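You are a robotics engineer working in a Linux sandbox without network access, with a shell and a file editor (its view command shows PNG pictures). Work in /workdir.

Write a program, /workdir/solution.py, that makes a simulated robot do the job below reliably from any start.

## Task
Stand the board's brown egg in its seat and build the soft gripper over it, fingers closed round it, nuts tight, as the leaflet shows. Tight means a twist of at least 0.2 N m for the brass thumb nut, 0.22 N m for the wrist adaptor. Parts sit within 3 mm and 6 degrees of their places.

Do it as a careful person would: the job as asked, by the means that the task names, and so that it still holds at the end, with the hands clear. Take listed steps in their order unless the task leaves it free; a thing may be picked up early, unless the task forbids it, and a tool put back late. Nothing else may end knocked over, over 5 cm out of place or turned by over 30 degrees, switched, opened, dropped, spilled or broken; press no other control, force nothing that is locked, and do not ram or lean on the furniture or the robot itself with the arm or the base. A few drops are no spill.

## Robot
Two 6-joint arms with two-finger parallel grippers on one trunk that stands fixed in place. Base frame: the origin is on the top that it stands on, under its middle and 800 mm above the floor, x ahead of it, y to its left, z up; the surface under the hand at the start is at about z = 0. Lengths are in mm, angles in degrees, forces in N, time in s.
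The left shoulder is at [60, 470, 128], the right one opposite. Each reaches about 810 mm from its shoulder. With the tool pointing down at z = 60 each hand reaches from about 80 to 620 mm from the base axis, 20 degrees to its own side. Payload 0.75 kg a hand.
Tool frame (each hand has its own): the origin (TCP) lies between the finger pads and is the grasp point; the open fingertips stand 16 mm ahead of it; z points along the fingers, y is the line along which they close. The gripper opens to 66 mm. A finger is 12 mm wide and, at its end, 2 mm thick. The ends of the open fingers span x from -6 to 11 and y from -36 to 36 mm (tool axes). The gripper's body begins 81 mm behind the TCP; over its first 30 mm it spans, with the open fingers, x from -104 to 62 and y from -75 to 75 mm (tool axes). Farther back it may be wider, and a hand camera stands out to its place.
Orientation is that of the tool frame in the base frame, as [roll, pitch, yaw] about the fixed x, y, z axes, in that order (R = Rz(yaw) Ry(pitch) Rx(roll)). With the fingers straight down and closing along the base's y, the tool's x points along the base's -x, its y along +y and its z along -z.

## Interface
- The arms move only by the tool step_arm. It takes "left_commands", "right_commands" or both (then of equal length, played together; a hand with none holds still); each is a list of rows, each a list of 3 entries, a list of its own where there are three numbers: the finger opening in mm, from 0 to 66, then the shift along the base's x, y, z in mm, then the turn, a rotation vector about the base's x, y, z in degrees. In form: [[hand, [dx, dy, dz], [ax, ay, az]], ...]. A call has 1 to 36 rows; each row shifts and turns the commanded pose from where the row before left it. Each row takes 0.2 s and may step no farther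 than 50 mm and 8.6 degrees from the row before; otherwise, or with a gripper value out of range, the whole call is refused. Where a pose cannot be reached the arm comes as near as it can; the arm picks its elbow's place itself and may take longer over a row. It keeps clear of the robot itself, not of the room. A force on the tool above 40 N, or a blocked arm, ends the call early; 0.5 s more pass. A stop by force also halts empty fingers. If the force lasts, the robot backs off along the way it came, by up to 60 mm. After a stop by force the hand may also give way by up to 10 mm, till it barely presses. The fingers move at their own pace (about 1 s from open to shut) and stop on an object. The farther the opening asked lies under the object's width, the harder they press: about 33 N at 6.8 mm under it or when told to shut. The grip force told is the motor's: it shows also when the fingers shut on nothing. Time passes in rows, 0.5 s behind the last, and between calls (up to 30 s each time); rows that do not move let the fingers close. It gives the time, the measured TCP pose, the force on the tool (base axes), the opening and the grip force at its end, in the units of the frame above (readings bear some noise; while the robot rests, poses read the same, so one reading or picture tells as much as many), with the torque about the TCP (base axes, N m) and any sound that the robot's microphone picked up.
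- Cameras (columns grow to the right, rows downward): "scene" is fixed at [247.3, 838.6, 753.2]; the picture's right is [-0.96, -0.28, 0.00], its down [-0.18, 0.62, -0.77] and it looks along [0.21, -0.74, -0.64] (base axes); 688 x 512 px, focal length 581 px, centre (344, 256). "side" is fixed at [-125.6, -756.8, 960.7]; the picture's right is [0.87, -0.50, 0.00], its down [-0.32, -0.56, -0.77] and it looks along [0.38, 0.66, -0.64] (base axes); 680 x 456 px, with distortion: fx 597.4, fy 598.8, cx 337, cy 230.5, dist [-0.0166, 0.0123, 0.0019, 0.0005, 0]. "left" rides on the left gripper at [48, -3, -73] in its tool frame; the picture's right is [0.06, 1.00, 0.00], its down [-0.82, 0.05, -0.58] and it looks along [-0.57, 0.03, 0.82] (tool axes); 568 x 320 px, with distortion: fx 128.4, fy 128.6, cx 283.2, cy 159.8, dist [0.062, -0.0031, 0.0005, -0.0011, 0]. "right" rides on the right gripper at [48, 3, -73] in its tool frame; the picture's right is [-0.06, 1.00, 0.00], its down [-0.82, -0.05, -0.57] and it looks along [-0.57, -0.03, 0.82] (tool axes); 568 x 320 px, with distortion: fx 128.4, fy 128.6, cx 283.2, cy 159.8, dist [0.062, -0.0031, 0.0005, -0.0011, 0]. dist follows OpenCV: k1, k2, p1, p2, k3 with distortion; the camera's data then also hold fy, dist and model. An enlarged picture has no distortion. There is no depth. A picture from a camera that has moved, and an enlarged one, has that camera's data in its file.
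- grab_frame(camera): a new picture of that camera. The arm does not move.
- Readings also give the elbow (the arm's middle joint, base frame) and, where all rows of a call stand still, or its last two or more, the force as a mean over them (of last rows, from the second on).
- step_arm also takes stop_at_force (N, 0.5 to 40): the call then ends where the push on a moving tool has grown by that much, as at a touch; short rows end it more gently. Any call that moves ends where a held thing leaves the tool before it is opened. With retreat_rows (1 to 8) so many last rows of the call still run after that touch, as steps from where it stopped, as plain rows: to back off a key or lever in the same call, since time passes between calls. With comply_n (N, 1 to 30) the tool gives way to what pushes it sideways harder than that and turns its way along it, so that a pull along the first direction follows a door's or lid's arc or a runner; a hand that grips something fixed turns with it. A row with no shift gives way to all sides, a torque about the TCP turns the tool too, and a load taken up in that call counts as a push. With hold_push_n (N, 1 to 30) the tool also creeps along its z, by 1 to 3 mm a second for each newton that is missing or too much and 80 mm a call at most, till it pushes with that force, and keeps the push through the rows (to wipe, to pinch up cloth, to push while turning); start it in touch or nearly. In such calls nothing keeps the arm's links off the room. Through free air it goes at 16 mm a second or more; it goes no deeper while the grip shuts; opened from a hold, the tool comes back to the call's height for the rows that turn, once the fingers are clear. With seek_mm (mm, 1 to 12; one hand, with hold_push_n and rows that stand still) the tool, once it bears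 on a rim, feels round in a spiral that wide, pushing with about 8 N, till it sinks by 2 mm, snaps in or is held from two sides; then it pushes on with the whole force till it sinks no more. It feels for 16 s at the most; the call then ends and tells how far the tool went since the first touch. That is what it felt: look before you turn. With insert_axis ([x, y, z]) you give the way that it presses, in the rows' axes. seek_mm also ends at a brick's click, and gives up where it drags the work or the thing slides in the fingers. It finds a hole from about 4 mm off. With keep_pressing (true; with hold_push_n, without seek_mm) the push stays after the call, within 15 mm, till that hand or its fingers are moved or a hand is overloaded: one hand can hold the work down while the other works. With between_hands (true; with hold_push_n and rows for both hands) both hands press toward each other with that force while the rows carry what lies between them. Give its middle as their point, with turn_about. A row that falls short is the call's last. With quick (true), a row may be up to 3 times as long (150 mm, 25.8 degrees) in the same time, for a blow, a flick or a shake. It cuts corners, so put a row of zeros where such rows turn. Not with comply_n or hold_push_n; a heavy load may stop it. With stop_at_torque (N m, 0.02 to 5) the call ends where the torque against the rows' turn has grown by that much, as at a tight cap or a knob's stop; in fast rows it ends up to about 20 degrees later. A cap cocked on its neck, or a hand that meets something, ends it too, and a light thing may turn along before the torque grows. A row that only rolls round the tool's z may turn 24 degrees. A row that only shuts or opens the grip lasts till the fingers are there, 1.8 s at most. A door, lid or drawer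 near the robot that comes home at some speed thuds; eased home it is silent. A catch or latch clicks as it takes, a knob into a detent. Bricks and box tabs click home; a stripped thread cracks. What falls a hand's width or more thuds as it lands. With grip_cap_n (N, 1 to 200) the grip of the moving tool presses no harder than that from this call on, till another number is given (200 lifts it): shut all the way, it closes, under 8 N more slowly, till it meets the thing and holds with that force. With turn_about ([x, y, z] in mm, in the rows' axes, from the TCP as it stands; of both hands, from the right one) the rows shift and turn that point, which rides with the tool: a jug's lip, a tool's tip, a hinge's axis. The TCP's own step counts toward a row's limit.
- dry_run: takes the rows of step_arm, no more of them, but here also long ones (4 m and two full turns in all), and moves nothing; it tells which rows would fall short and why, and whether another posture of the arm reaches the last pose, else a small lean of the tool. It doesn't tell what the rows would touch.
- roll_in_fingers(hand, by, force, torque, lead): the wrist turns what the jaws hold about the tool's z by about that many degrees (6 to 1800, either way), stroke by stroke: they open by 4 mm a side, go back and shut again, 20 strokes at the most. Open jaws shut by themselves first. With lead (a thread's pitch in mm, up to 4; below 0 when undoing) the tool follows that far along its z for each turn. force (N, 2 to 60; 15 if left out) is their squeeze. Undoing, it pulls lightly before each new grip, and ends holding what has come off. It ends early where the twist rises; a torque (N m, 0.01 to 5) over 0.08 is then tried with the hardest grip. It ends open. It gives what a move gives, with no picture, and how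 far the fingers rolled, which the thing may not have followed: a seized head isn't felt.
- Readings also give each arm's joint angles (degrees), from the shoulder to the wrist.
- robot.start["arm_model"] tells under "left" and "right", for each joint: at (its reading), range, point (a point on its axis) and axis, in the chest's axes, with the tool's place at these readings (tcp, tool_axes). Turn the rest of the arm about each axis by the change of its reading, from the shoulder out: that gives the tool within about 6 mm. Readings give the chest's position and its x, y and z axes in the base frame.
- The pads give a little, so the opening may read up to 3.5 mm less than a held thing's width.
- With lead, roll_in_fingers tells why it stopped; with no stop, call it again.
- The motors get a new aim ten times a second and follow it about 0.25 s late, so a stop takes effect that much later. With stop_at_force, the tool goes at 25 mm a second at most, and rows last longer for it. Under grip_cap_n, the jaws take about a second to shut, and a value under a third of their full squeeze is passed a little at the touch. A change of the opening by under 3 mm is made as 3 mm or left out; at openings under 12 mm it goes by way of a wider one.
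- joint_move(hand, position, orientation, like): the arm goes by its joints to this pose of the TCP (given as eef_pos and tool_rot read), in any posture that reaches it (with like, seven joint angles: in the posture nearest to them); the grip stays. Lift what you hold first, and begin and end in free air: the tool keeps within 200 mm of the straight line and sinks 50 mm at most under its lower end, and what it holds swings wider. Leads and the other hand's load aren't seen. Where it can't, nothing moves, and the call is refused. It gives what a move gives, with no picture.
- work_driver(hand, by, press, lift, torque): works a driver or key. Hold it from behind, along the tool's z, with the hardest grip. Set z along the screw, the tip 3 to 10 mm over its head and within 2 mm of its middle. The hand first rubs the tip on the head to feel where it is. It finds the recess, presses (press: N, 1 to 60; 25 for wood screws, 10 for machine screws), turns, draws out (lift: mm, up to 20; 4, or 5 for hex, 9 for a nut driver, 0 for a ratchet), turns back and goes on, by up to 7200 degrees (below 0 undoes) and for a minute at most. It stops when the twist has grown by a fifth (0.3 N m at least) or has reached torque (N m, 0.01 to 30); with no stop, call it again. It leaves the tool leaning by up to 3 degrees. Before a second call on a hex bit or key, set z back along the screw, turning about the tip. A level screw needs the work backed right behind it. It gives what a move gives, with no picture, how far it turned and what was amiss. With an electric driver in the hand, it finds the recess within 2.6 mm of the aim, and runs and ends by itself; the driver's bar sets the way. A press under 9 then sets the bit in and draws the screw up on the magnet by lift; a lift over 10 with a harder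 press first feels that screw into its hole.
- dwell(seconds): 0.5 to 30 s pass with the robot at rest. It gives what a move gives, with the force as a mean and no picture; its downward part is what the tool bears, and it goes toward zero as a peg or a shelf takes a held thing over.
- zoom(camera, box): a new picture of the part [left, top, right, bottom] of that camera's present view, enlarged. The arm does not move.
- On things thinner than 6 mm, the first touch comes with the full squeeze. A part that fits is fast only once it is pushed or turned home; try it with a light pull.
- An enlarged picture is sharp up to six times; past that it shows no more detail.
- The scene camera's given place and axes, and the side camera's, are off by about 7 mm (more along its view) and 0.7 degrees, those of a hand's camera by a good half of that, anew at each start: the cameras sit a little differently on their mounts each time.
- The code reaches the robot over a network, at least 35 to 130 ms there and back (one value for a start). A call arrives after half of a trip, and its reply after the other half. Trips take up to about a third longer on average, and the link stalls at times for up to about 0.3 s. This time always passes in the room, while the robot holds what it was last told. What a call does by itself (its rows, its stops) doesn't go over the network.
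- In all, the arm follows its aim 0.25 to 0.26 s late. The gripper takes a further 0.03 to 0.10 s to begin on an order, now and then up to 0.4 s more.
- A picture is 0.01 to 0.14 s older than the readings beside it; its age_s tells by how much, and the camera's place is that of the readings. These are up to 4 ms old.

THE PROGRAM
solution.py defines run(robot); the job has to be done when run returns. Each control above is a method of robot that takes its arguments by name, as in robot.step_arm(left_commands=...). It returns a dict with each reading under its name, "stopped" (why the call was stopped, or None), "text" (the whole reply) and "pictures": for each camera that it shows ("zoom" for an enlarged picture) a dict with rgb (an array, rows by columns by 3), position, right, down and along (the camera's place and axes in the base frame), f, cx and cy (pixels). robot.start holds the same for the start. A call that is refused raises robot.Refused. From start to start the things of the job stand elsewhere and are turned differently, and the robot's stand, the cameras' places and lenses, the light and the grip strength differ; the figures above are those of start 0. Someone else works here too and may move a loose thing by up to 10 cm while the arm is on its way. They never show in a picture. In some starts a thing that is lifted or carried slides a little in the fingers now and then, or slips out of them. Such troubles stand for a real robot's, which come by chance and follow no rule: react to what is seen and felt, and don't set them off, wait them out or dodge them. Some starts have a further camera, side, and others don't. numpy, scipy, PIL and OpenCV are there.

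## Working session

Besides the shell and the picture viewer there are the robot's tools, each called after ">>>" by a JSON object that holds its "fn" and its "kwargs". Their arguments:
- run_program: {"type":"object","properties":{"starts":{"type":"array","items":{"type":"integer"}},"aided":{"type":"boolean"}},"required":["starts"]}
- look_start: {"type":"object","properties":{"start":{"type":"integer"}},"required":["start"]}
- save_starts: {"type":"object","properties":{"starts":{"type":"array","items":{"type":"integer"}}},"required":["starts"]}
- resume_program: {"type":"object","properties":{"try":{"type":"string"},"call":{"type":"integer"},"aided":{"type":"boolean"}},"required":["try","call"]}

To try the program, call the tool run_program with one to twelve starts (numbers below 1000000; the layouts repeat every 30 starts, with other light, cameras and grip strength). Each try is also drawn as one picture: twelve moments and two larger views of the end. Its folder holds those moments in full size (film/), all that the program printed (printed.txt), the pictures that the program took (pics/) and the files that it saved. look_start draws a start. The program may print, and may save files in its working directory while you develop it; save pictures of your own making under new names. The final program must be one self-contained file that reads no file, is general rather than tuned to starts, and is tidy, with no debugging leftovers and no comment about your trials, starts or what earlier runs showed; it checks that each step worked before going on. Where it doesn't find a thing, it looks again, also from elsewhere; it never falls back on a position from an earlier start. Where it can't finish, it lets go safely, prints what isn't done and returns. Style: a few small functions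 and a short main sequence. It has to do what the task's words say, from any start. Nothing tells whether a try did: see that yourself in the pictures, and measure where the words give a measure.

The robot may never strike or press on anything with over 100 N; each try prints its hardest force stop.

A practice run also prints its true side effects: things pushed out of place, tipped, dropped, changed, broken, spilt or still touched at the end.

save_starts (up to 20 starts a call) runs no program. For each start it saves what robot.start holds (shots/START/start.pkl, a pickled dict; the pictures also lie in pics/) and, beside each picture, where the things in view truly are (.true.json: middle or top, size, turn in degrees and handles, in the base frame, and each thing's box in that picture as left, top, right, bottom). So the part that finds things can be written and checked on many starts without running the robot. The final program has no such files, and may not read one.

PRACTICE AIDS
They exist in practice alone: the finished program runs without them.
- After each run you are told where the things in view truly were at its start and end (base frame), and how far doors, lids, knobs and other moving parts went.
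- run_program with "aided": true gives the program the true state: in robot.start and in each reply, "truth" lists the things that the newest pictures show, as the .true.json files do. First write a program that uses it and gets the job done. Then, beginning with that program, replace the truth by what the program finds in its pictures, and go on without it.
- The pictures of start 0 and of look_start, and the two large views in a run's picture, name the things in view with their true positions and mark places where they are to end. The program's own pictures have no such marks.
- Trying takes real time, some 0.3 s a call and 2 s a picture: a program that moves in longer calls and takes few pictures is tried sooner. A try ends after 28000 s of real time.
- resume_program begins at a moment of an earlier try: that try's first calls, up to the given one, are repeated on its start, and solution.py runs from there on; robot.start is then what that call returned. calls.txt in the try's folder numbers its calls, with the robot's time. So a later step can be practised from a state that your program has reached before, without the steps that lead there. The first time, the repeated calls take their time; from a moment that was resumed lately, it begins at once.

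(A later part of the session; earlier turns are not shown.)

```bash
cd /workdir/runs; for d in 056_* 054_*; do echo "$d: $(grep -o 'stand \[[^]]*\] board \[[^]]*\]' $d/log.txt | sed -n '1p;$p' | tr '\n' ' ') $(grep -c '^draw_board' $d/log.txt)"; done; d=056_start236; grep -E "^FIT|misfit.*board" $d/log.txt | sed 's/.*stand/stand/' | tr '\n' ' '; echo; d=056_start211; grep -E "^FIT|misfit.*board|^draw_board" $d/log.txt | sed 's/.*stand/stand/' | tr '\n' ' '
```

```text
056_start210: stand [ 0.2 -0.3  0. ] board [360.6  94.5  -0.3] stand [-0.2 -3.  -1.4] board [377.7  82.4   1.8]  0
056_start211: stand [-0.1 -0.  -0.1] board [363.4   1.6   0.1] stand [-24.    1.7  12.7] board [328.8 -14.   -4.5]  1
056_start212: stand [-0.   0.  -0.1] board [357.3 -54.9  -0.7] stand [ 7.2 -7.1 -6.2] board [366.  -53.7  -0.6]  0
056_start214: stand [ 0.1 -0.1  0.1] board [364.7  -0.2   0.2] stand [ 5.8 -0.7 -0.5] board [355.6 -15.8   0.5]  0
056_start215: stand [-0.2  0.8  0. ] board [364.4  -1.   -0.3] stand [ 3.3  0.1 -1.1] board [370.7  -1.6  -0.3]  0
056_start218: stand [ 0.1 -0.3  0.1] board [308.   48.6  -0. ] stand [ 6.   2.6 -0.2] board [308.6  40.8   0. ]  0
056_start220: stand [ 0.3 -0.1 -0.1] board [306.9 100.6  -0.1] stand [-3.  -2.9 -2.1] board [304.9  92.2  -1.3]  0
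056_start222: stand [-0.   0.3  0.1] board [358.5  50.6   0.1] stand [19.8 -8.7 -5.3] board [327.1  38.5  -5.1]  1
056_start225: stand [-0.8 -0.8 -0.2] board [361.2  51.3   0.4] stand [-7.2 -0.1  4.9] board [327.   38.5  -4.9]  1
056_start234: stand [-0.  -0.1  0.1] board [359.9  50.8   0.2] stand [ 2.4 -4.1 -1.9] board [365.5  39.   -0. ]  0
056_start236: stand [-0.  -0.1 -0. ] board [354.9 -49.2  -0. ] stand [ 33.4 -11.6  10.1] board [365.1 -41.2  -0.4]  0
056_start239: stand [-0.   0.2 -0. ] board [313.7  49.7   0. ] stand [ 0.1  0.3 -0.1] board [312.4  45.   -0.3]  0
054_start150: stand [-0.1  0.1  0.1] board [362.1  97.2  -0. ] stand [-0.9  0.6  0. ] board [328.2  90.9  -5.9]  1
054_start151: stand [ 0.2 -0.  -0.1] board [361.8  -2.2  -0. ] stand [-0.2 -0.2  0. ] board [360.9  -3.5  -0. ]  0
054_start154: stand [ 0. -0.  0.] board [366.   -0.2   0.4] stand [-1.4  0.2 -0.8] board [365.3  -8.3   0.5]  1
054_start162: stand [ 0.4  0.1 -0.2] board [359.   48.5   0.1] stand [-0.1  0.1  0.1] board [358.4  47.3  -0.1]  0
054_start163: stand [-0.2  0.5  0.1] board [361.9 249.4  -0.3] stand [-1.1 -0.5 -0. ] board [362.3 251.   -0.3]  0
054_start165: stand [-0.3 -0.2  0.2] board [362.6  50.4   0.2] stand [-0.3 -0.   0.1] board [361.4  49.7   0.5]  0
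054_start166: stand [ 0.2  0.4 -0.2] board [310.5  48.6  -0.2] stand [-0.4  0.   0. ] board [311.5  48.8  -0.4]  0
054_start167: stand [0.1 0.  0.1] board [358.6  -1.4  -0.3] stand [-0.5 -0.2  0. ] board [359.4  -2.1  -0.2]  0
054_start170: stand [ 0.1 -0.1  0.1] board [310.   -1.4   0.1] stand [-0.7 -0.   0.2] board [310.    0.3  -0. ]  0
054_start173: stand [ 0.1 -0.4  0. ] board [360.9 -50.6  -0.2] stand [-0.3 -0.1  0.1] board [360.8 -51.8  -0. ]  0
054_start174: stand [ 0.1  0.4 -0. ] board [361.2  51.3   0.1] stand [ -7.2 -40.6   9.6] board [359.9  99.5   0.3]  1
054_start176: stand [-0.  -0.7 -0.2] board [359.9 -46.8  -0.5] stand [ 43.8  57.6 -25.4] board [353.6 -59.8  -0.4]  0
FIT seat 1 stand [-0.  -0.1 -0. ] board [354.9 -49.2  -0. ] FIT egg 1 stand [0.  0.1 0. ] board [354.7 -49.3  -0.1] FIT palm 1 stand [0.2 0.4 0.2] board [353.9 -50.1  -0. ] FIT nut 1 stand [ 36.7 -13.6   9.7] board [360.8 -44.3  -0. ] FIT nut 2 stand [ 31.9 -11.7   9.1] board [360.9 -45.7  -0.1] FIT nut 3 stand [ 33.2 -12.3   9.9] board [363.7 -43.5  -0.1] FIT finger 1 stand [ 33.  -11.4  10.3] board [363.1 -43.6  -0.1] FIT finger 2 stand [ 33.3 -11.9  10.2] board [363.1 -42.7  -0.1] FIT finger 3 stand [ 32.6 -11.9  10.2] board [363.9 -43.9  -0.2] FIT ring 1 stand [ 33.3 -11.2  10. ] board [363.8 -44.4  -0.1] FIT ring 2 stand [ 33.2 -11.8  10.2] board [363.5 -43.5  -0.1] FIT ring 3 stand [ 33.1 -11.6  10.3] board [363.8 -43.4  -0.2] FIT manifold 1 stand [ 32.6 -11.5  10.2] board [363.7 -43.9  -0.1] FIT adaptor 1 stand [ 34.1 -10.2   8.3] board [364.1 -43.3  -0.1] FIT coupling 1 stand [ 33.4 -11.6  10.1] board [365.1 -41.2  -0.4] 
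FIT seat 1 stand [-0.1 -0.  -0.1] board [363.4   1.6   0.1] FIT egg 1 stand [-0.   0.5  0. ] board [363.2   0.9   0.1] FIT palm 1 stand [0.1 0.2 0.2] board [362.9   1.2   0. ] FIT nut 1 stand [ 2.1 -2.2 -3.2] board [365.7   2.4   0.2] FIT nut 2 stand [ 2.5 -2.9 -3. ] board [364.5   2.7   0.1] FIT nut 3 stand [ 2.  -4.1 -3.5] board [363.9   1.9   0. ] FIT finger 1 stand [-23.4  -0.8  13.3] board [357.4 -11.9   0.3] FIT finger 2 stand [-24.4   1.3  13.4] board [357.6 -14.5   0.3] FIT finger 3 stand [-23.7   1.7  13.5] board [358.2 -15.2   0.2] FIT ring 1 stand [-23.9   1.   13.5] board [358.8 -12.8   0.4] FIT ring 2 stand [-24.5   0.6  12.9] board [358.4 -14.3   0.9] FIT ring 3 draw_board calls 1570-1618 t 1860 cpu 4.8  stand [-23.9   2.   13.3] board [329.1 -14.3  -4.3] FIT manifold 1 stand [-23.7   1.4  13.4] board [327.9 -13.6  -4.5] FIT adaptor 1 stand [-23.3   2.3  13.2] board [330.1 -15.6  -4.4] FIT coupling 1 stand [-24.    1.7  12.7] board [328.8 -14.   -4.5] 
```

```bash
cd /workdir/runs; sed -n '/^FIT nut 1/,/^FIT nut 2/p' 056_start236/log.txt | grep -vE "^   see|holds|^   send" | cut -c1-230 | sed -n '1,75p'
```

```text
FIT nut 1
easiest calls 243-243 t 311 cpu 1.4 nut [-112.9   65.1    7.8] tilt 3 right theta 30 tilt 28 rest None
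    identify ['nut'] 48 evidence 10.4 score 0.80 like 0.90 at [-112.7   65.1    8.3] tilt 1
    identify ['nut'] 48 evidence -2.2 score 0.31 like 0.42 at [-127.7   49.1  -19.7] tilt 64
    identify ['nut'] 2 evidence 10.4 score 0.80 like 0.90 at [-112.7   65.     8.3] tilt 1
confirm nut calls 243-249 t 320 cpu 3.1 [-112.3   65.1    8.8] tilt 0
easiest calls 249-249 t 320 cpu 0.5 nut [-112.3   65.1    8.8] tilt 0 right theta 30 tilt 30 rest None
    pinch 261-262 [-0.3 -0.6 -0.5 -1.4  0.2 -1.1] w 24.5 q [ 80.5  30.9  85.4 -33.4  54.2  87.2]
pick nut calls 249-262 t 341 cpu 1.4 back 50 width 24.5 off [-0.4 -0.4 -0.3 -1.7 -0.6 -0.3]
   EGG 263 t 342 step_arm tilt 4 [361.0, -49.0, 83.0] -135.0
draw_out calls 262-266 t 344 cpu 0.4 
bring calls 266-274 t 352 cpu 0.9 
    align 274-290 [-0.3  0.4  0.7  0.2 -1.2  0.2] doubt [0.2 0.1 0.1 0.4 0.5 0.1]
    enter False 0.3,-1.3,-0.3|-0  1.7,-1.9,-2.6|2  1.7,-1.9,-2.6|1  1.4,-1.8,-2.7|2  1.3,-1.8,-2.6|2  0.7,-1.5,-2.7|0  -1.3,1.0,-3.1|-2  -1.4,0.9,-3.1|-0  -0.7,1.6,-3.2|1  -0.3,-0.2,-3.8|-2  -0.4,0.1,-4.6|0  0.0,0.3,-7.3|-3
    press 303 3 {'seek_mm': 3} went [ 8.1 -0.9 -2.6] err [ 7.  -4.7  7.2 -0.2 -2.2 -3.1] F [0.2 0.3 9.9] mean [-0.68, -0.98, 5.87] w 24.2 t 17.3 
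    press 304 2 {} went [-0.6 -1.2 -0.2] err [ 5.8 -5.4  7.1 -0.2 -2.  -3.1] F [-1.7  0.1 10.2] mean [-2.34, -2.22, 5.58] w 24.2 t 1.8 
    press 305 1 {} went [-0.  -0.1  0. ] err [ 5.7 -5.4  7.1 -0.2 -1.9 -3. ] F [-4.5 -4.4 -0.5] mean [-2.46, -2.2, 3.72] w 24.2 t 3.1 
insert calls 274-306 t 396 cpu 2.6 
release calls 306-312 t 403 cpu 0.0 
    stroke left worth 0.8 lean 40 angle 38
    stroke right worth 6.5 lean 17 angle 98
    wind 330 t 419 [0.4,-0.6,6.7 F10,8,6 T0.04/0.08 w24.2] -> [-0.1,-0.6,6.4 F6,8,5 T0.00/0.10 w24.2] tilt 0.2 stand [ 6.1 -4.2  1.5] h 167.5 
    wind 331 t 421 [-0.1,-0.6,6.4 F6,8,5 T0.00/0.10 w24.2] -> [-0.2,-0.2,6.2 F-9,-13,0 T-0.01/0.14 w24.2] tilt 0.6 stand [ 6.1 -4.2  1.5] h 167.5 
    wind 337 t 430 [0.7,-1.7,8.0 F-12,-10,0 T-0.02/-0.08 w24.5] -> [-0.3,-1.3,7.2 F3,2,0 T0.07/0.13 w24.5] tilt 0.4 stand [ 6.2 -4.1  1.5] h 167.2 
    wind 338 t 431 [-0.3,-1.3,7.2 F3,2,0 T0.07/0.13 w24.5] -> [-0.1,-0.1,6.8 F-10,-13,0 T0.04/0.13 w24.5] tilt 0.8 stand [ 6.2 -4.1  1.5] h 167.2 
   EGG 346 t 442 step_arm tilt 5 [369.0, -53.0, 83.0] -133.0
    wind 346 t 442 [0.7,-1.8,7.1 F11,11,6 T-0.06/-0.02 w24.8] -> [-1.0,-1.5,6.4 F0,-1,0 T0.03/0.11 w24.8] tilt 0.2 stand [ 6.5 -4.   1.6] h 166.8 
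   EGG 347 t 444 step_arm tilt 4 [369.0, -52.0, 83.0] -133.0
    wind 347 t 444 [-1.0,-1.5,6.4 F0,-1,0 T0.03/0.11 w24.8] -> [-1.4,-0.3,6.5 F-8,-13,-0 T0.01/0.11 w24.8] tilt 0.5 stand [ 6.5 -4.   1.6] h 166.8 
    wind 354 t 454 [1.5,-0.8,8.6 F2,2,6 T-0.06/-0.04 w24.8] -> [-0.5,-1.0,7.9 F6,8,2 T0.02/0.11 w24.8] tilt 0.6 stand [ 6.6 -3.9  1.6] h 166.5 
    wind 355 t 456 [-0.5,-1.0,7.9 F6,8,2 T0.02/0.11 w24.8] -> [-0.7,0.0,7.8 F-9,-11,-7 T0.00/0.11 w24.8] tilt 0.3 stand [ 6.6 -3.9  1.6] h 166.5 
   EGG 361 t 464 step_arm tilt 5 [370.0, -52.0, 83.0] -133.0
    wind 361 t 464 [0.8,1.4,8.3 F7,6,8 T-0.06/-0.05 w24.2] -> [1.2,0.9,7.5 F8,9,6 T-0.01/0.09 w24.2] tilt 0.6 stand [ 6.9 -3.7  1.7] h 166.2 
    wind 362 t 466 [1.2,0.9,7.5 F8,9,6 T-0.01/0.09 w24.2] -> [1.6,0.1,7.3 F-8,-11,-6 T0.10/0.19 w24.2] tilt 0.2 stand [ 6.9 -3.7  1.7] h 166.2 
    wind 367 t 475 [0.6,1.1,2.4 F0,2,-0 T-0.06/-0.09 w24.5] -> [0.6,0.1,2.3 F9,11,3 T0.04/0.11 w24.5] tilt 1.0 stand [ 7.1 -3.5  1.7] h 165.8 
    wind 368 t 476 [0.6,0.1,2.3 F9,11,3 T0.04/0.11 w24.5] -> [0.9,-1.1,2.2 F-9,-13,-8 T0.03/0.12 w24.5] tilt 0.7 stand [ 7.1 -3.5  1.7] h 165.8 
   EGG 372 t 481 step_arm tilt 4 [370.0, -52.0, 83.0] -133.0
   EGG 373 t 484 step_arm tilt 5 [370.0, -52.0, 83.0] -133.0
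    wind 373 t 484 [0.9,1.1,8.2 F6,5,9 T-0.05/-0.05 w24.8] -> [0.8,0.4,7.4 F7,8,5 T0.04/0.12 w24.8] tilt 0.4 stand [ 7.3 -3.6  1.5] h 165.4 
   EGG 374 t 486 step_arm tilt 4 [371.0, -52.0, 83.0] -133.0
    wind 374 t 486 [0.8,0.4,7.4 F7,8,5 T0.04/0.12 w24.8] -> [1.3,0.1,7.2 F-10,-13,-4 T0.01/0.11 w24.8] tilt 0.3 stand [ 7.3 -3.6  1.5] h 165.4 
   EGG 375 t 487 step_arm tilt 5 [371.0, -52.0, 83.0] -133.0
    wind 380 t 495 [0.7,-0.4,8.0 F-10,-9,-0 T-0.05/-0.08 w24.8] -> [0.0,-0.9,7.3 F1,-0,-0 T0.02/0.09 w24.8] tilt 0.2 stand [ 7.6 -3.4  1.5] h 165.2 
   EGG 381 t 497 step_arm tilt 4 [371.0, -51.0, 83.0] -133.0
    wind 381 t 497 [0.0,-0.9,7.3 F1,-0,-0 T0.02/0.09 w24.8] -> [0.3,0.0,7.4 F-6,-8,0 T0.03/0.11 w24.8] tilt 0.6 stand [ 7.6 -3.4  1.5] h 165.2 
   EGG 382 t 498 step_arm tilt 5 [371.0, -52.0, 83.0] -133.0
    wind 387 t 506 [0.8,0.7,7.4 F-10,-10,-0 T0.03/-0.04 w24.5] -> [1.1,0.3,6.8 F5,6,4 T0.04/0.13 w24.5] tilt 0.7 stand [ 7.8 -3.3  1.6] h 164.8 
    wind 388 t 508 [1.1,0.3,6.8 F5,6,4 T0.04/0.13 w24.5] -> [1.3,0.1,6.7 F-9,-13,-1 T0.06/0.15 w24.5] tilt 0.5 stand [ 7.8 -3.3  1.6] h 164.8 
    wind 393 t 517 [0.7,-1.3,9.6 F-6,-5,-0 T-0.08/-0.09 w24.5] -> [-0.6,-1.0,9.1 F8,8,5 T0.02/0.10 w24.2] tilt 0.6 stand [ 8.1 -3.1  1.6] h 164.6 
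    wind 394 t 518 [-0.6,-1.0,9.1 F8,8,5 T0.02/0.10 w24.2] -> [-0.7,-0.1,8.8 F-8,-12,-3 T0.03/0.14 w24.2] tilt 0.1 stand [ 8.1 -3.1  1.6] h 164.6 
   EGG 398 t 524 step_arm tilt 4 [372.0, -51.0, 83.0] -133.0
   EGG 399 t 527 step_arm tilt 5 [372.0, -51.0, 83.0] -133.0
    wind 399 t 527 [0.8,0.7,8.5 F3,4,5 T-0.07/-0.09 w24.8] -> [0.5,0.2,7.6 F6,4,0 T0.03/0.13 w24.8] tilt 0.4 stand [ 8.3 -2.9  1.6] h 164.2 
    wind 400 t 529 [0.5,0.2,7.6 F6,4,0 T0.03/0.13 w24.8] -> [0.6,-0.0,7.7 F-8,-12,-6 T0.01/0.12 w24.8] tilt 0.3 stand [ 8.3 -2.9  1.6] h 164.2 
    wind 406 t 538 [0.7,1.4,3.6 F-4,-2,1 T-0.04/-0.09 w24.8] -> [1.0,0.6,3.2 F7,9,4 T0.00/0.11 w24.8] tilt 0.9 stand [ 8.5 -2.9  1.7] h 163.9 
    wind 407 t 540 [1.0,0.6,3.2 F7,9,4 T0.00/0.11 w24.8] -> [1.3,-0.1,3.1 F-9,-11,-7 T0.01/0.11 w24.8] tilt 0.5 stand [ 8.5 -2.9  1.7] h 163.9 
    wind 413 t 548 [1.1,1.5,6.4 F6,8,8 T-0.08/-0.07 w24.5] -> [0.8,0.4,5.6 F5,5,-2 T-0.06/0.06 w24.5] tilt 0.2 stand [ 8.6 -2.8  1.8] h 163.6 
    wind 414 t 550 [0.8,0.4,5.6 F5,5,-2 T-0.06/0.06 w24.5] -> [1.3,-0.7,5.7 F-9,-12,-8 T-0.00/0.15 w24.5] tilt 0.8 stand [ 8.6 -2.8  1.8] h 163.6 
    wind 421 t 560 [0.9,0.2,8.0 F-11,-9,0 T-0.02/-0.06 w24.2] -> [1.5,0.4,7.3 F5,9,4 T0.05/0.12 w24.2] tilt 0.6 stand [ 8.7 -2.9  1.5] h 163.2 
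    wind 422 t 562 [1.5,0.4,7.3 F5,9,4 T0.05/0.12 w24.2] -> [1.3,0.8,7.1 F-7,-10,-2 T0.05/0.16 w24.2] tilt 0.3 stand [ 8.7 -2.9  1.5] h 163.2 
    wind 430 t 572 [1.5,2.8,1.4 F7,8,5 T-0.00/-0.01 w24.8] -> [2.2,2.9,0.5 F12,15,2 T0.07/0.14 w24.5] tilt 1.1 stand [ 9.5 -2.8  2.4] h 163.1 
    wind 431 t 574 [2.2,2.9,0.5 F12,15,2 T0.07/0.14 w24.5] -> [2.2,-2.3,0.9 F-8,-13,-13 T0.10/0.17 w24.5] tilt 1.2 stand [ 9.5 -2.8  2.4] h 163.1 
    wind 437 t 583 [1.1,0.5,9.5 F-6,-4,1 T0.04/0.03 w24.5] -> [0.1,-0.3,8.5 F-1,0,-4 T0.06/0.14 w24.5] tilt 0.1 stand [10.2 -3.6  2.4] h 162.8 
    wind 438 t 585 [0.1,-0.3,8.5 F-1,0,-4 T0.06/0.14 w24.5] -> [0.7,0.3,8.1 F-7,-10,-4 T0.05/0.13 w24.5] tilt 0.5 stand [10.2 -3.6  2.4] h 162.8 
    wind 446 t 595 [2.8,-0.5,10.0 F-5,-5,0 T0.02/0.02 w24.8] -> [4.6,1.8,7.6 F14,14,4 T0.07/0.12 w24.8] tilt 0.7 stand [10.9 -3.7  2.5] h 162.6 
    wind 447 t 597 [4.6,1.8,7.6 F14,14,4 T0.07/0.12 w24.8] -> [2.9,-8.4,8.2 F-5,-10,-6 T0.08/0.14 w24.8] tilt 0.8 stand [10.9 -3.7  2.5] h 162.6 
    wind 454 t 606 [0.6,0.7,5.3 F-2,-2,0 T0.16/0.10 w24.8] -> [0.9,0.2,4.4 F8,10,5 T0.13/0.13 w24.8] tilt 0.5 stand [15.3 -7.3  1.1] h 161.8 
    wind 455 t 608 [0.9,0.2,4.4 F8,10,5 T0.13/0.13 w24.8] -> [1.5,-0.3,4.1 F-5,-6,-1 T0.01/0.09 w24.8] tilt 0.2 stand [15.3 -7.3  1.1] h 161.8 
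   EGG 456 t 609 step_arm tilt 4 [385.0, -59.0, 83.0] -134.0
    wind 456 t 609 [1.5,-0.3,4.1 F-5,-6,-1 T0.01/0.09 w24.8] -> [2.1,-0.7,4.0 F-10,-14,-5 T0.01/0.12 w24.8] tilt 0.5 stand [15.3 -7.3  1.1] h 161.8 
   EGG 457 t 610 step_arm tilt 5 [385.0, -59.0, 83.0] -134.0
    wind 462 t 617 [1.2,-0.1,7.8 F-10,-9,0 T0.00/0.02 w24.5] -> [2.6,0.4,6.8 F10,10,4 T0.01/0.12 w24.5] tilt 0.3 stand [15.5 -7.2  1.1] h 161.6 
    wind 463 t 619 [2.6,0.4,6.8 F10,10,4 T0.01/0.12 w24.5] -> [2.5,-0.0,6.8 F-6,-8,-3 T-0.01/0.12 w24.5] tilt 0.3 stand [15.5 -7.2  1.1] h 161.6 
    wind 464 t 620 [2.5,-0.0,6.8 F-6,-8,-3 T-0.01/0.12 w24.5] -> [2.7,-0.5,6.9 F-2,-3,-1 T0.09/0.16 w24.2] tilt 0.1 stand [15.5 -7.2  1.1] h 161.6 
    wind 470 t 629 [1.2,-0.2,8.3 F-8,-7,1 T-0.02/-0.04 w24.5] -> [1.2,-0.1,7.3 F10,10,5 T0.02/0.13 w24.5] tilt 0.4 stand [17.1 -8.   2.7] h 161.3 
```

```bash
cd /workdir; ls; wc -l src/*; ls runs | tail -15
```

```text
build.py
dev
lay.py
pics
runs
sheet.py
shots
solution.py
src
src_0
src_1
src_2
src_3
src_4
src_5
src_6
src_7
src_8
src_9
start0
   134 src/a_geometry.py
   250 src/b_shapes.py
   258 src/c_vision.py
    89 src/d_belief.py
   274 src/e_arm.py
    96 src/f_space.py
   278 src/g_cell.py
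   236 src/h_parts.py
   681 src/i_handling.py
   179 src/j_job.py
  2475 total
055_start209
056_start210
056_start211
056_start212
056_start214
056_start215
056_start218
056_start220
056_start222
056_start225
056_start234
056_start236
056_start239
057_start19
058_start19
```

```bash
cd /workdir; cat src/e_arm.py
```

```text
# -------------------------------------------------------------------------------------------------- arms

UPPER_ARM, FOREARM, WRIST, BEND, STRETCHED = 305.9, 300.0, 199.8, 11.31, 603.7
LOW, HIGH = np.array([-100, -95, 23, -168, 14, -168]), np.array([100, 66, 165, 168, 121, 168])
FRICTION = np.array([.22, .55, .45, .12, .15, .22])
STIFFNESS = np.array([.8, 2, 1.4, .5, .5, .3])
PLAY = np.array([.05, .06, .1, .12, .12, .15])
WIDEST = 66
ROUGHLY = np.array([1, 1, 1, 1.5, 1.5, 1.5])
HAND = Shape().block(rect(-22, 26, -76, 76), -100, -76).block(rect(-112, -30, -22, 22), -135, -90)
HAND = HAND.block(rect(24, 62, -10, 10), -100, -75).block(rect(-32, 32, -32, 32), -225, -100).done()
LINK = Shape().block(rect(-34, 34, -34, 34), -25, 320).done()


def spin(axis, degrees):
    """Like about(), for the y or z axis, and quicker."""
    i, j = (2, 0) if axis is Y else (0, 1)
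    T = np.tile(np.eye(4), np.shape(degrees) + (1, 1))
    T[..., i, i] = T[..., j, j] = np.cos(np.radians(degrees))
    T[..., j, i] = np.sin(np.radians(degrees))
    T[..., i, j] = -T[..., j, i]
    return T


def links(base, side, q):
    """The frames of upper arm, forearm and tool at the joint angles q."""
    q1, q2, q3, q4, q5, q6 = np.moveaxis(q, -1, 0)
    upper = base @ spin(Z, side * q1) @ spin(Y, q2 + BEND)
    fore = upper @ along(Z, UPPER_ARM) @ spin(Y, q3 - BEND)
    wrist = fore @ along(Z, FOREARM) @ spin(Z, side * q4) @ spin(Y, q5) @ spin(Z, side * q6)
    return upper, fore, wrist @ along(Z, WRIST)


def joint_angles(base, side, tool):
    """The joint angles for a pose of the tool, with the elbow up and the wrist bent forward."""
    tool = inv(base) @ tool
    x, y, z = np.moveaxis(move(tool, -WRIST * Z), -1, 0)
    cos = (x * x + y * y + z * z - UPPER_ARM ** 2 - FOREARM ** 2) / (2 * UPPER_ARM * FOREARM)
    elbow = np.arccos(np.clip(cos, -1, 1))
    lean = np.arctan2(np.hypot(x, y), z) - np.arctan2(FOREARM * np.sin(elbow), UPPER_ARM + FOREARM * np.cos(elbow))
    waist, lean, elbow = np.degrees([np.arctan2(y, x), lean, elbow])
    R = spin(Y, -lean - elbow) @ spin(Z, -waist) @ tool
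    roll, pitch, turn = np.degrees([np.arctan2(R[..., 1, 2], R[..., 0, 2]), np.arccos(R[..., 2, 2].clip(-1, 1)),
                                    np.arctan2(R[..., 2, 1], -R[..., 2, 0])])
    return np.stack([side * waist, lean - BEND, elbow + BEND, side * roll, pitch, side * turn], -1)


def steps_between(a, b):
    """The shifts and turns, in the base's axes, that lead from the poses a to the poses b."""
    return np.concatenate([b[..., :3, 3] - a[..., :3, 3], twist(b @ inv(a))[..., 3:]], -1)


def leeway(q):
    """How far the joints are from the ends of their useful range. A nearly straight elbow steers badly."""
    return np.minimum((q - LOW) * (1, 1, .25, 1, 1, 1), HIGH - q).min(-1)


@lru_cache(64)
def hand_spheres(opening):
    """Spheres that cover the hand, as x, y, z and radius in the tool frame."""
    finger = [(x, y, z, 0) for z in (15.5, 11, 6, 0, -7, -15) for y in (.1 * (15.5 - z), 2 + .44 * (15.5 - z))
              for x in np.linspace(-.8 - .36 * (15.5 - z), 9 + .22 * (15.5 - z), 3 + (z < 8) + (z < -3))]
    finger += [(x, y, z, r) for y, z, r, xs in ((12, -24, 9, (-8, 1, 11)), (15, -37, 11, (-12, 1, 13)),
                                                (16, -53, 13, (-16, 1, 18)), (16, -70, 13, (-9, 9))) for x in xs]
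    fingers = [(x, side * (y + opening / 2), z, r) for x, y, z, r in finger for side in (1, -1)]
    rail = [(x, y, z, 7) for x, z in ((-24, -97), (-13, -87), (13, -87), (24, -97)) for y in np.linspace(-69, 69, 13)]
    rail += [(x, y, z, 0) for x, z in ((-30, -96), (-19, -81), (19, -81), (30, -96)) for y in (-75, 75)]
    cameras = [(x, y, z, 13.5) for x, z in ((-96, -111), (-78, -119)) for y in (-10, 10)]
    cameras += [(x, y, z, 2) for x, z in ((-109, -116), (-101, -97), (-64, -114)) for y in (-19, 19)]
    body = [(53, -83, 12.5), (35, -84, 7), (-33, -94, 11), (-52, -125, 13), (-24, -120, 21), (-2, -120, 20),
            (0, -160, 36), (0, -200, 40)]
    return np.array(fingers + rail + cameras + [(x, 0, z, r) for x, z, r in body])


class Arm:
    """One arm: its motors' angles, and the errors that tell where its tool truly is."""

    def __init__(self, robot, name):
        self.robot, self.name, self.side = robot, name, 1 if name == 'right' else -1
        chest = frame(np.array(robot.start['chest axes']).T, robot.start['chest position'])
        self.shoulder = pose(at=move(chest, np.array(robot.start['arm_model'][name]['point'][1])))
        self.errors = np.zeros(18)  # the shoulder's twist, the joints' offsets, the joints' passing play
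        self.parent, self.span, self.load, self.moored = None, slice(0), None, False
        self.travel, self.opening, self.girth, self.snaps, self.q = 0, WIDEST, 0, 0, np.zeros(6)
        self.read(robot.start)

    def read(self, reply):
        axes = Rotation.from_euler('xyz', reply[self.name + '_tool_rot'], degrees=True).as_matrix()
        self.reading = frame(axes, reply[self.name + '_eef_pos'])
        before, self.q = self.q, joint_angles(self.shoulder, self.side, self.reading)
        self.travel += abs(self.q - before).sum()
        self.width = float(np.clip(reply[self.name + '_grip_width'], 0, WIDEST))
        self.snaps += 'snap' in str(reply.get('heard'))
        self.force = np.array(reply[self.name + '_wrist_force'])
        self.torque = np.array(reply[self.name + '_wrist_torque'])
        wrists = self.tool(self.q + .01 * np.eye(7, 6, -1)) @ along(Z, -WRIST)
        torques = steps_between(wrists[0], wrists[1:]) / .01 @ np.r_[np.degrees(self.force) / 1000, self.torque]
        if not self.moored:  # the forces read falsely while the hand grips something that is screwed down
            self.lag = np.clip(.3 * np.tanh((self.q - before) / .3) * FRICTION - torques / STIFFNESS, -FRICTION, FRICTION)

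    def frames(self, q, errors=None):
        errors = self.errors if errors is None else errors
        return links(self.shoulder @ untwist(errors[..., :6]), self.side, q + errors[..., 6:12] + errors[..., 12:])

    def tool(self, q):
        return self.frames(q)[2]

    def joints(self, tool):
        base = self.shoulder @ untwist(self.errors[:6])
        return joint_angles(base, self.side, tool) - self.errors[6:12] - self.errors[12:]

    def world(self):
        return self.tool(self.q)

    def slope(self):
        return twist(inv(self.world()) @ self.frames(self.q, self.errors + .01 * np.eye(18))[2]).T / .01

    def nudge(self, step):
        self.errors = self.errors + step

    def bodies(self):
        upper, fore, tool = self.frames(self.q)
        return [(jaws_shape(round(self.width)), tool), (HAND, tool), (LINK, fore), (LINK, upper)]

    def spheres(self, q, opening=None, laden=True):
        """Centres and radii of spheres that cover the arm and its load at each of the joint angles q."""
        _, fore, tool = self.frames(q)
        hand = hand_spheres(round(self.width if opening is None else opening))
        if laden and self.load is not None:
            hand = np.r_[hand, np.pad(move(self.load.local, self.load.shape.points), ((0, 0), (0, 1)))]
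        centres = np.concatenate([move(tool, hand[:, :3]), move(fore, np.outer(range(0, 300, 50), Z))], -2)
        return centres, np.r_[hand[:, 3], [42] * 6]

    def play(self, steps, rest=0, **options):
        """Runs rows of shift and turn, and then some still rows. Tells why they were stopped, if at all."""
        splits = 1 + (norm(steps.reshape(-1, 2, 3), axis=2) / (49, 25 if 'quick' in options else 8.5)).max(1).astype(int)
        steps = np.pad(np.repeat(steps / splits[:, None], splits, 0), ((0, rest), (0, 0)))
        rows = [[float(self.opening), step[:3].tolist(), step[3:].tolist()] for step in steps]
        for first in range(0, len(rows), 36):
            reply = self.robot.step_arm(**{self.name + '_commands': rows[first:first + 36]}, **options)
            self.read(reply)
            if reply['stopped']:
                break
        if reply[self.name + '_joint angles'][3] < BEND:
            self.bend_elbow(reply[self.name + '_tool_rot'])
        return reply['stopped']

    def bend_elbow(self, orientation):
        """Brings back an elbow that has passed through straight. Rows would leave it on the wrong side."""
        position = self.reading[:3, 3] + 5 * Z + 4 * unit(self.shoulder[:3, 3] - move(self.reading, -WRIST * Z))
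        self.read(self.robot.joint_move(hand=self.name, position=position.tolist(), orientation=list(orientation),
                                        like=np.insert(self.q, 2, 0).tolist()))

    def follow(self, path, lags, **options):
        """Runs through joint angles, a row each, aiming past them by the lags and by the sag under gravity."""
        _, fore, tool = links(self.shoulder, self.side, path[:, None] + .01 * np.eye(7, 6, -1))
        heights = .05 * fore[..., 2, 3] + .145 * move(tool, -96 * Z)[..., 2]
        aims = links(self.shoulder, self.side, path + lags + (heights[:, 1:] - heights[:, :1]) / .01 / STIFFNESS)[2]
        self.lag = lags[-1]
        return self.play(steps_between(aims[:-1], aims[1:]), **options)

    def send(self, path, **options):
        """Runs along a path of joint angles, and pushes each joint through its friction."""
        path, lags = np.r_[[self.q], path], [self.lag]
        for step in np.diff(path, axis=0):
            lags.append(np.clip(lags[-1] + step * FRICTION / .15, -FRICTION, FRICTION))
        return self.follow(path, lags, **options)

    def set_jaws(self, opening, squeeze=None):
        self.opening, self.moored = min(opening, WIDEST), False
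        self.play(np.zeros((0, 6)), rest=1, **({} if squeeze is None else {'grip_cap_n': squeeze}))

    def gripping(self):
        """Whether the jaws are still kept apart by what they closed on."""
        return bool(self.width > .7 * self.girth - 3)

    def push(self, axis, force, rest, **options):
        return self.play(np.zeros((0, 6)), rest, hold_push_n=force, insert_axis=axis.tolist(), **options)

    def press(self, axis, force):
        """Creeps along an axis till the tool pushes with this force and gets no farther."""
        for _ in range(6):
            before = self.world()
            if self.push(axis, force, 6) or (self.world() - before)[:3, 3] @ axis < .4:
                break

    def ease(self, axis):
        """Takes off a push, which would otherwise stay."""
        for _ in range(3):
            if self.bearing(axis) > 3:
                self.push(axis, 1, 12)

    def feel(self, axis, force, width):
        """Feels round on a rim for the opening."""
        self.push(axis, force, 2, seek_mm=width)

    def drag(self, q, axis):
        """The force that the joints' friction takes up when the tool moves along an axis."""
        return 1000 * np.radians(abs(self.joints(pose(at=axis) @ self.tool(q)) - q)) @ (FRICTION * STIFFNESS)

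    def bearing(self, axis):
        """The force with which the tool bears on something along an axis."""
        return -self.force @ axis - self.drag(self.q, axis)

    def error(self, held, goal):
        return twist(inv(goal) @ self.world() @ held)

    def correct(self, held, goal, tolerance, **options):
        """One small step that brings a frame held by the tool near its goal, in spite of friction and scatter."""
        rng, probes = np.random.default_rng(0), self.tool(self.q + .01 * np.eye(6))
        error = self.error(held, goal) / tolerance
        effect = (twist(inv(goal) @ probes @ held) / tolerance - error) / .01
        forward = steps_between(self.world(), probes) / .01
        best, scatter = -error @ np.linalg.solve(effect, forward), rng.normal(size=(32, 1, 6))
        longest = max(3, norm(best[:3]))
        lags = (self.lag + .3 * FRICTION * rng.normal(size=scatter.shape)).clip(-FRICTION, FRICTION)
        for size in (1.5, .7, .3):
            steps = best + size * rng.normal(size=(200, 6)) * (1, 1, 1, .2, .2, .2)
            steps[::2, 3:] = 0
            steps *= np.minimum(1, longest / norm(steps[:, :3], axis=1))[:, None]
            sizes = norm(steps.reshape(-1, 2, 3), axis=2)
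            sizes = np.minimum(.8 * sizes, (.35, .27) + sizes * (.12, 0)).repeat(3, 1)
            pushes = (steps + sizes * scatter) @ np.linalg.inv(forward)
            moves = pushes + .8 * (lags - (lags + pushes).clip(-FRICTION, FRICTION))
            best = steps[np.hypot(.8, norm(error + moves @ effect, axis=2)).mean(0).argmin()]
        return self.play(best[None], **options)

    def reachable(self, tool):
        """This pose of the tool, leaned about the fingertips if the elbow would be all but straight in it."""
        wrist = move(tool, -WRIST * Z) - self.shoulder[:3, 3] - self.errors[:3]
        axis = np.cross(tool[:3, 2], unit(wrist))
        lean = np.degrees(max(norm(wrist) - STRETCHED, 0) / (WRIST + 15) / (axis @ axis + .01))
        return pivot(move(tool, 15 * Z), pose(lean * axis)) @ tool

    def lead(self, held, goals, tolerance=ROUGHLY, limit=11):
        """Takes a held frame through poses that lie close together. It gives up where it meets resistance."""
        for goal in goals:
            goal = self.reachable(goal @ inv(held)) @ held
            way = unit((goal - self.world() @ held)[:3, 3])
            if self.correct(held, goal, tolerance) or self.bearing(way) > limit:
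                self.ease(way)
                raise Setback(f'the {self.name} hand met something')

    def settle(self, held, goal, tolerance, tries=10):
        """Brings a held frame within the tolerance of its goal, as far as it can."""
        for _ in range(tries):
            if abs(self.error(held, goal) / tolerance).max() > 1:
                self.lead(held, [goal], tolerance)

    def glide(self, held, start, goal, stride=12, limit=11):
        """Leads a held frame along a straight way."""
        way = twist(inv(start) @ goal)
        count = int(max(norm(way[:3]) / stride, norm(way[3:]) / 5)) + 1
        self.lead(held, start @ untwist(np.outer(np.arange(1, count + 1) / count, way)), limit=limit)

    def near(self, q):
        return norm(self.error(pose(), self.tool(q)) / np.repeat((16, 4), 3)) < 1

    def paced(self, waypoints, speed):
        """Joint angles through the waypoints, a row apart at this speed, starting and ending softly."""
        waypoints = np.r_[[self.q], np.reshape(waypoints, (-1, 6))]
        fine = np.concatenate([np.linspace(a, b, 12, endpoint=False) for a, b in zip(waypoints, waypoints[1:])]
                              + [waypoints[-1:]])
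        tools = self.tool(fine)
        steps = twist(inv(tools[:-1]) @ tools[1:])
        rows = np.max([norm(steps[:, :3], axis=1) / (.2 * speed), norm(steps[:, 3:], axis=1) / min(6.5, speed / 12),
                       abs(np.diff(fine, axis=0)).max(1) / 12], axis=0)
        rows = np.r_[0, np.cumsum(rows + 1e-9)]
        count = int(np.ceil(rows[-1]))
        pace = np.r_[.4, np.ones(count - 1), .6] if count > 2 else np.ones(count)
        marks = np.cumsum(pace) / pace.sum() * rows[-1]
        return np.stack([np.interp(marks, rows, column) for column in fine.T], 1)
```

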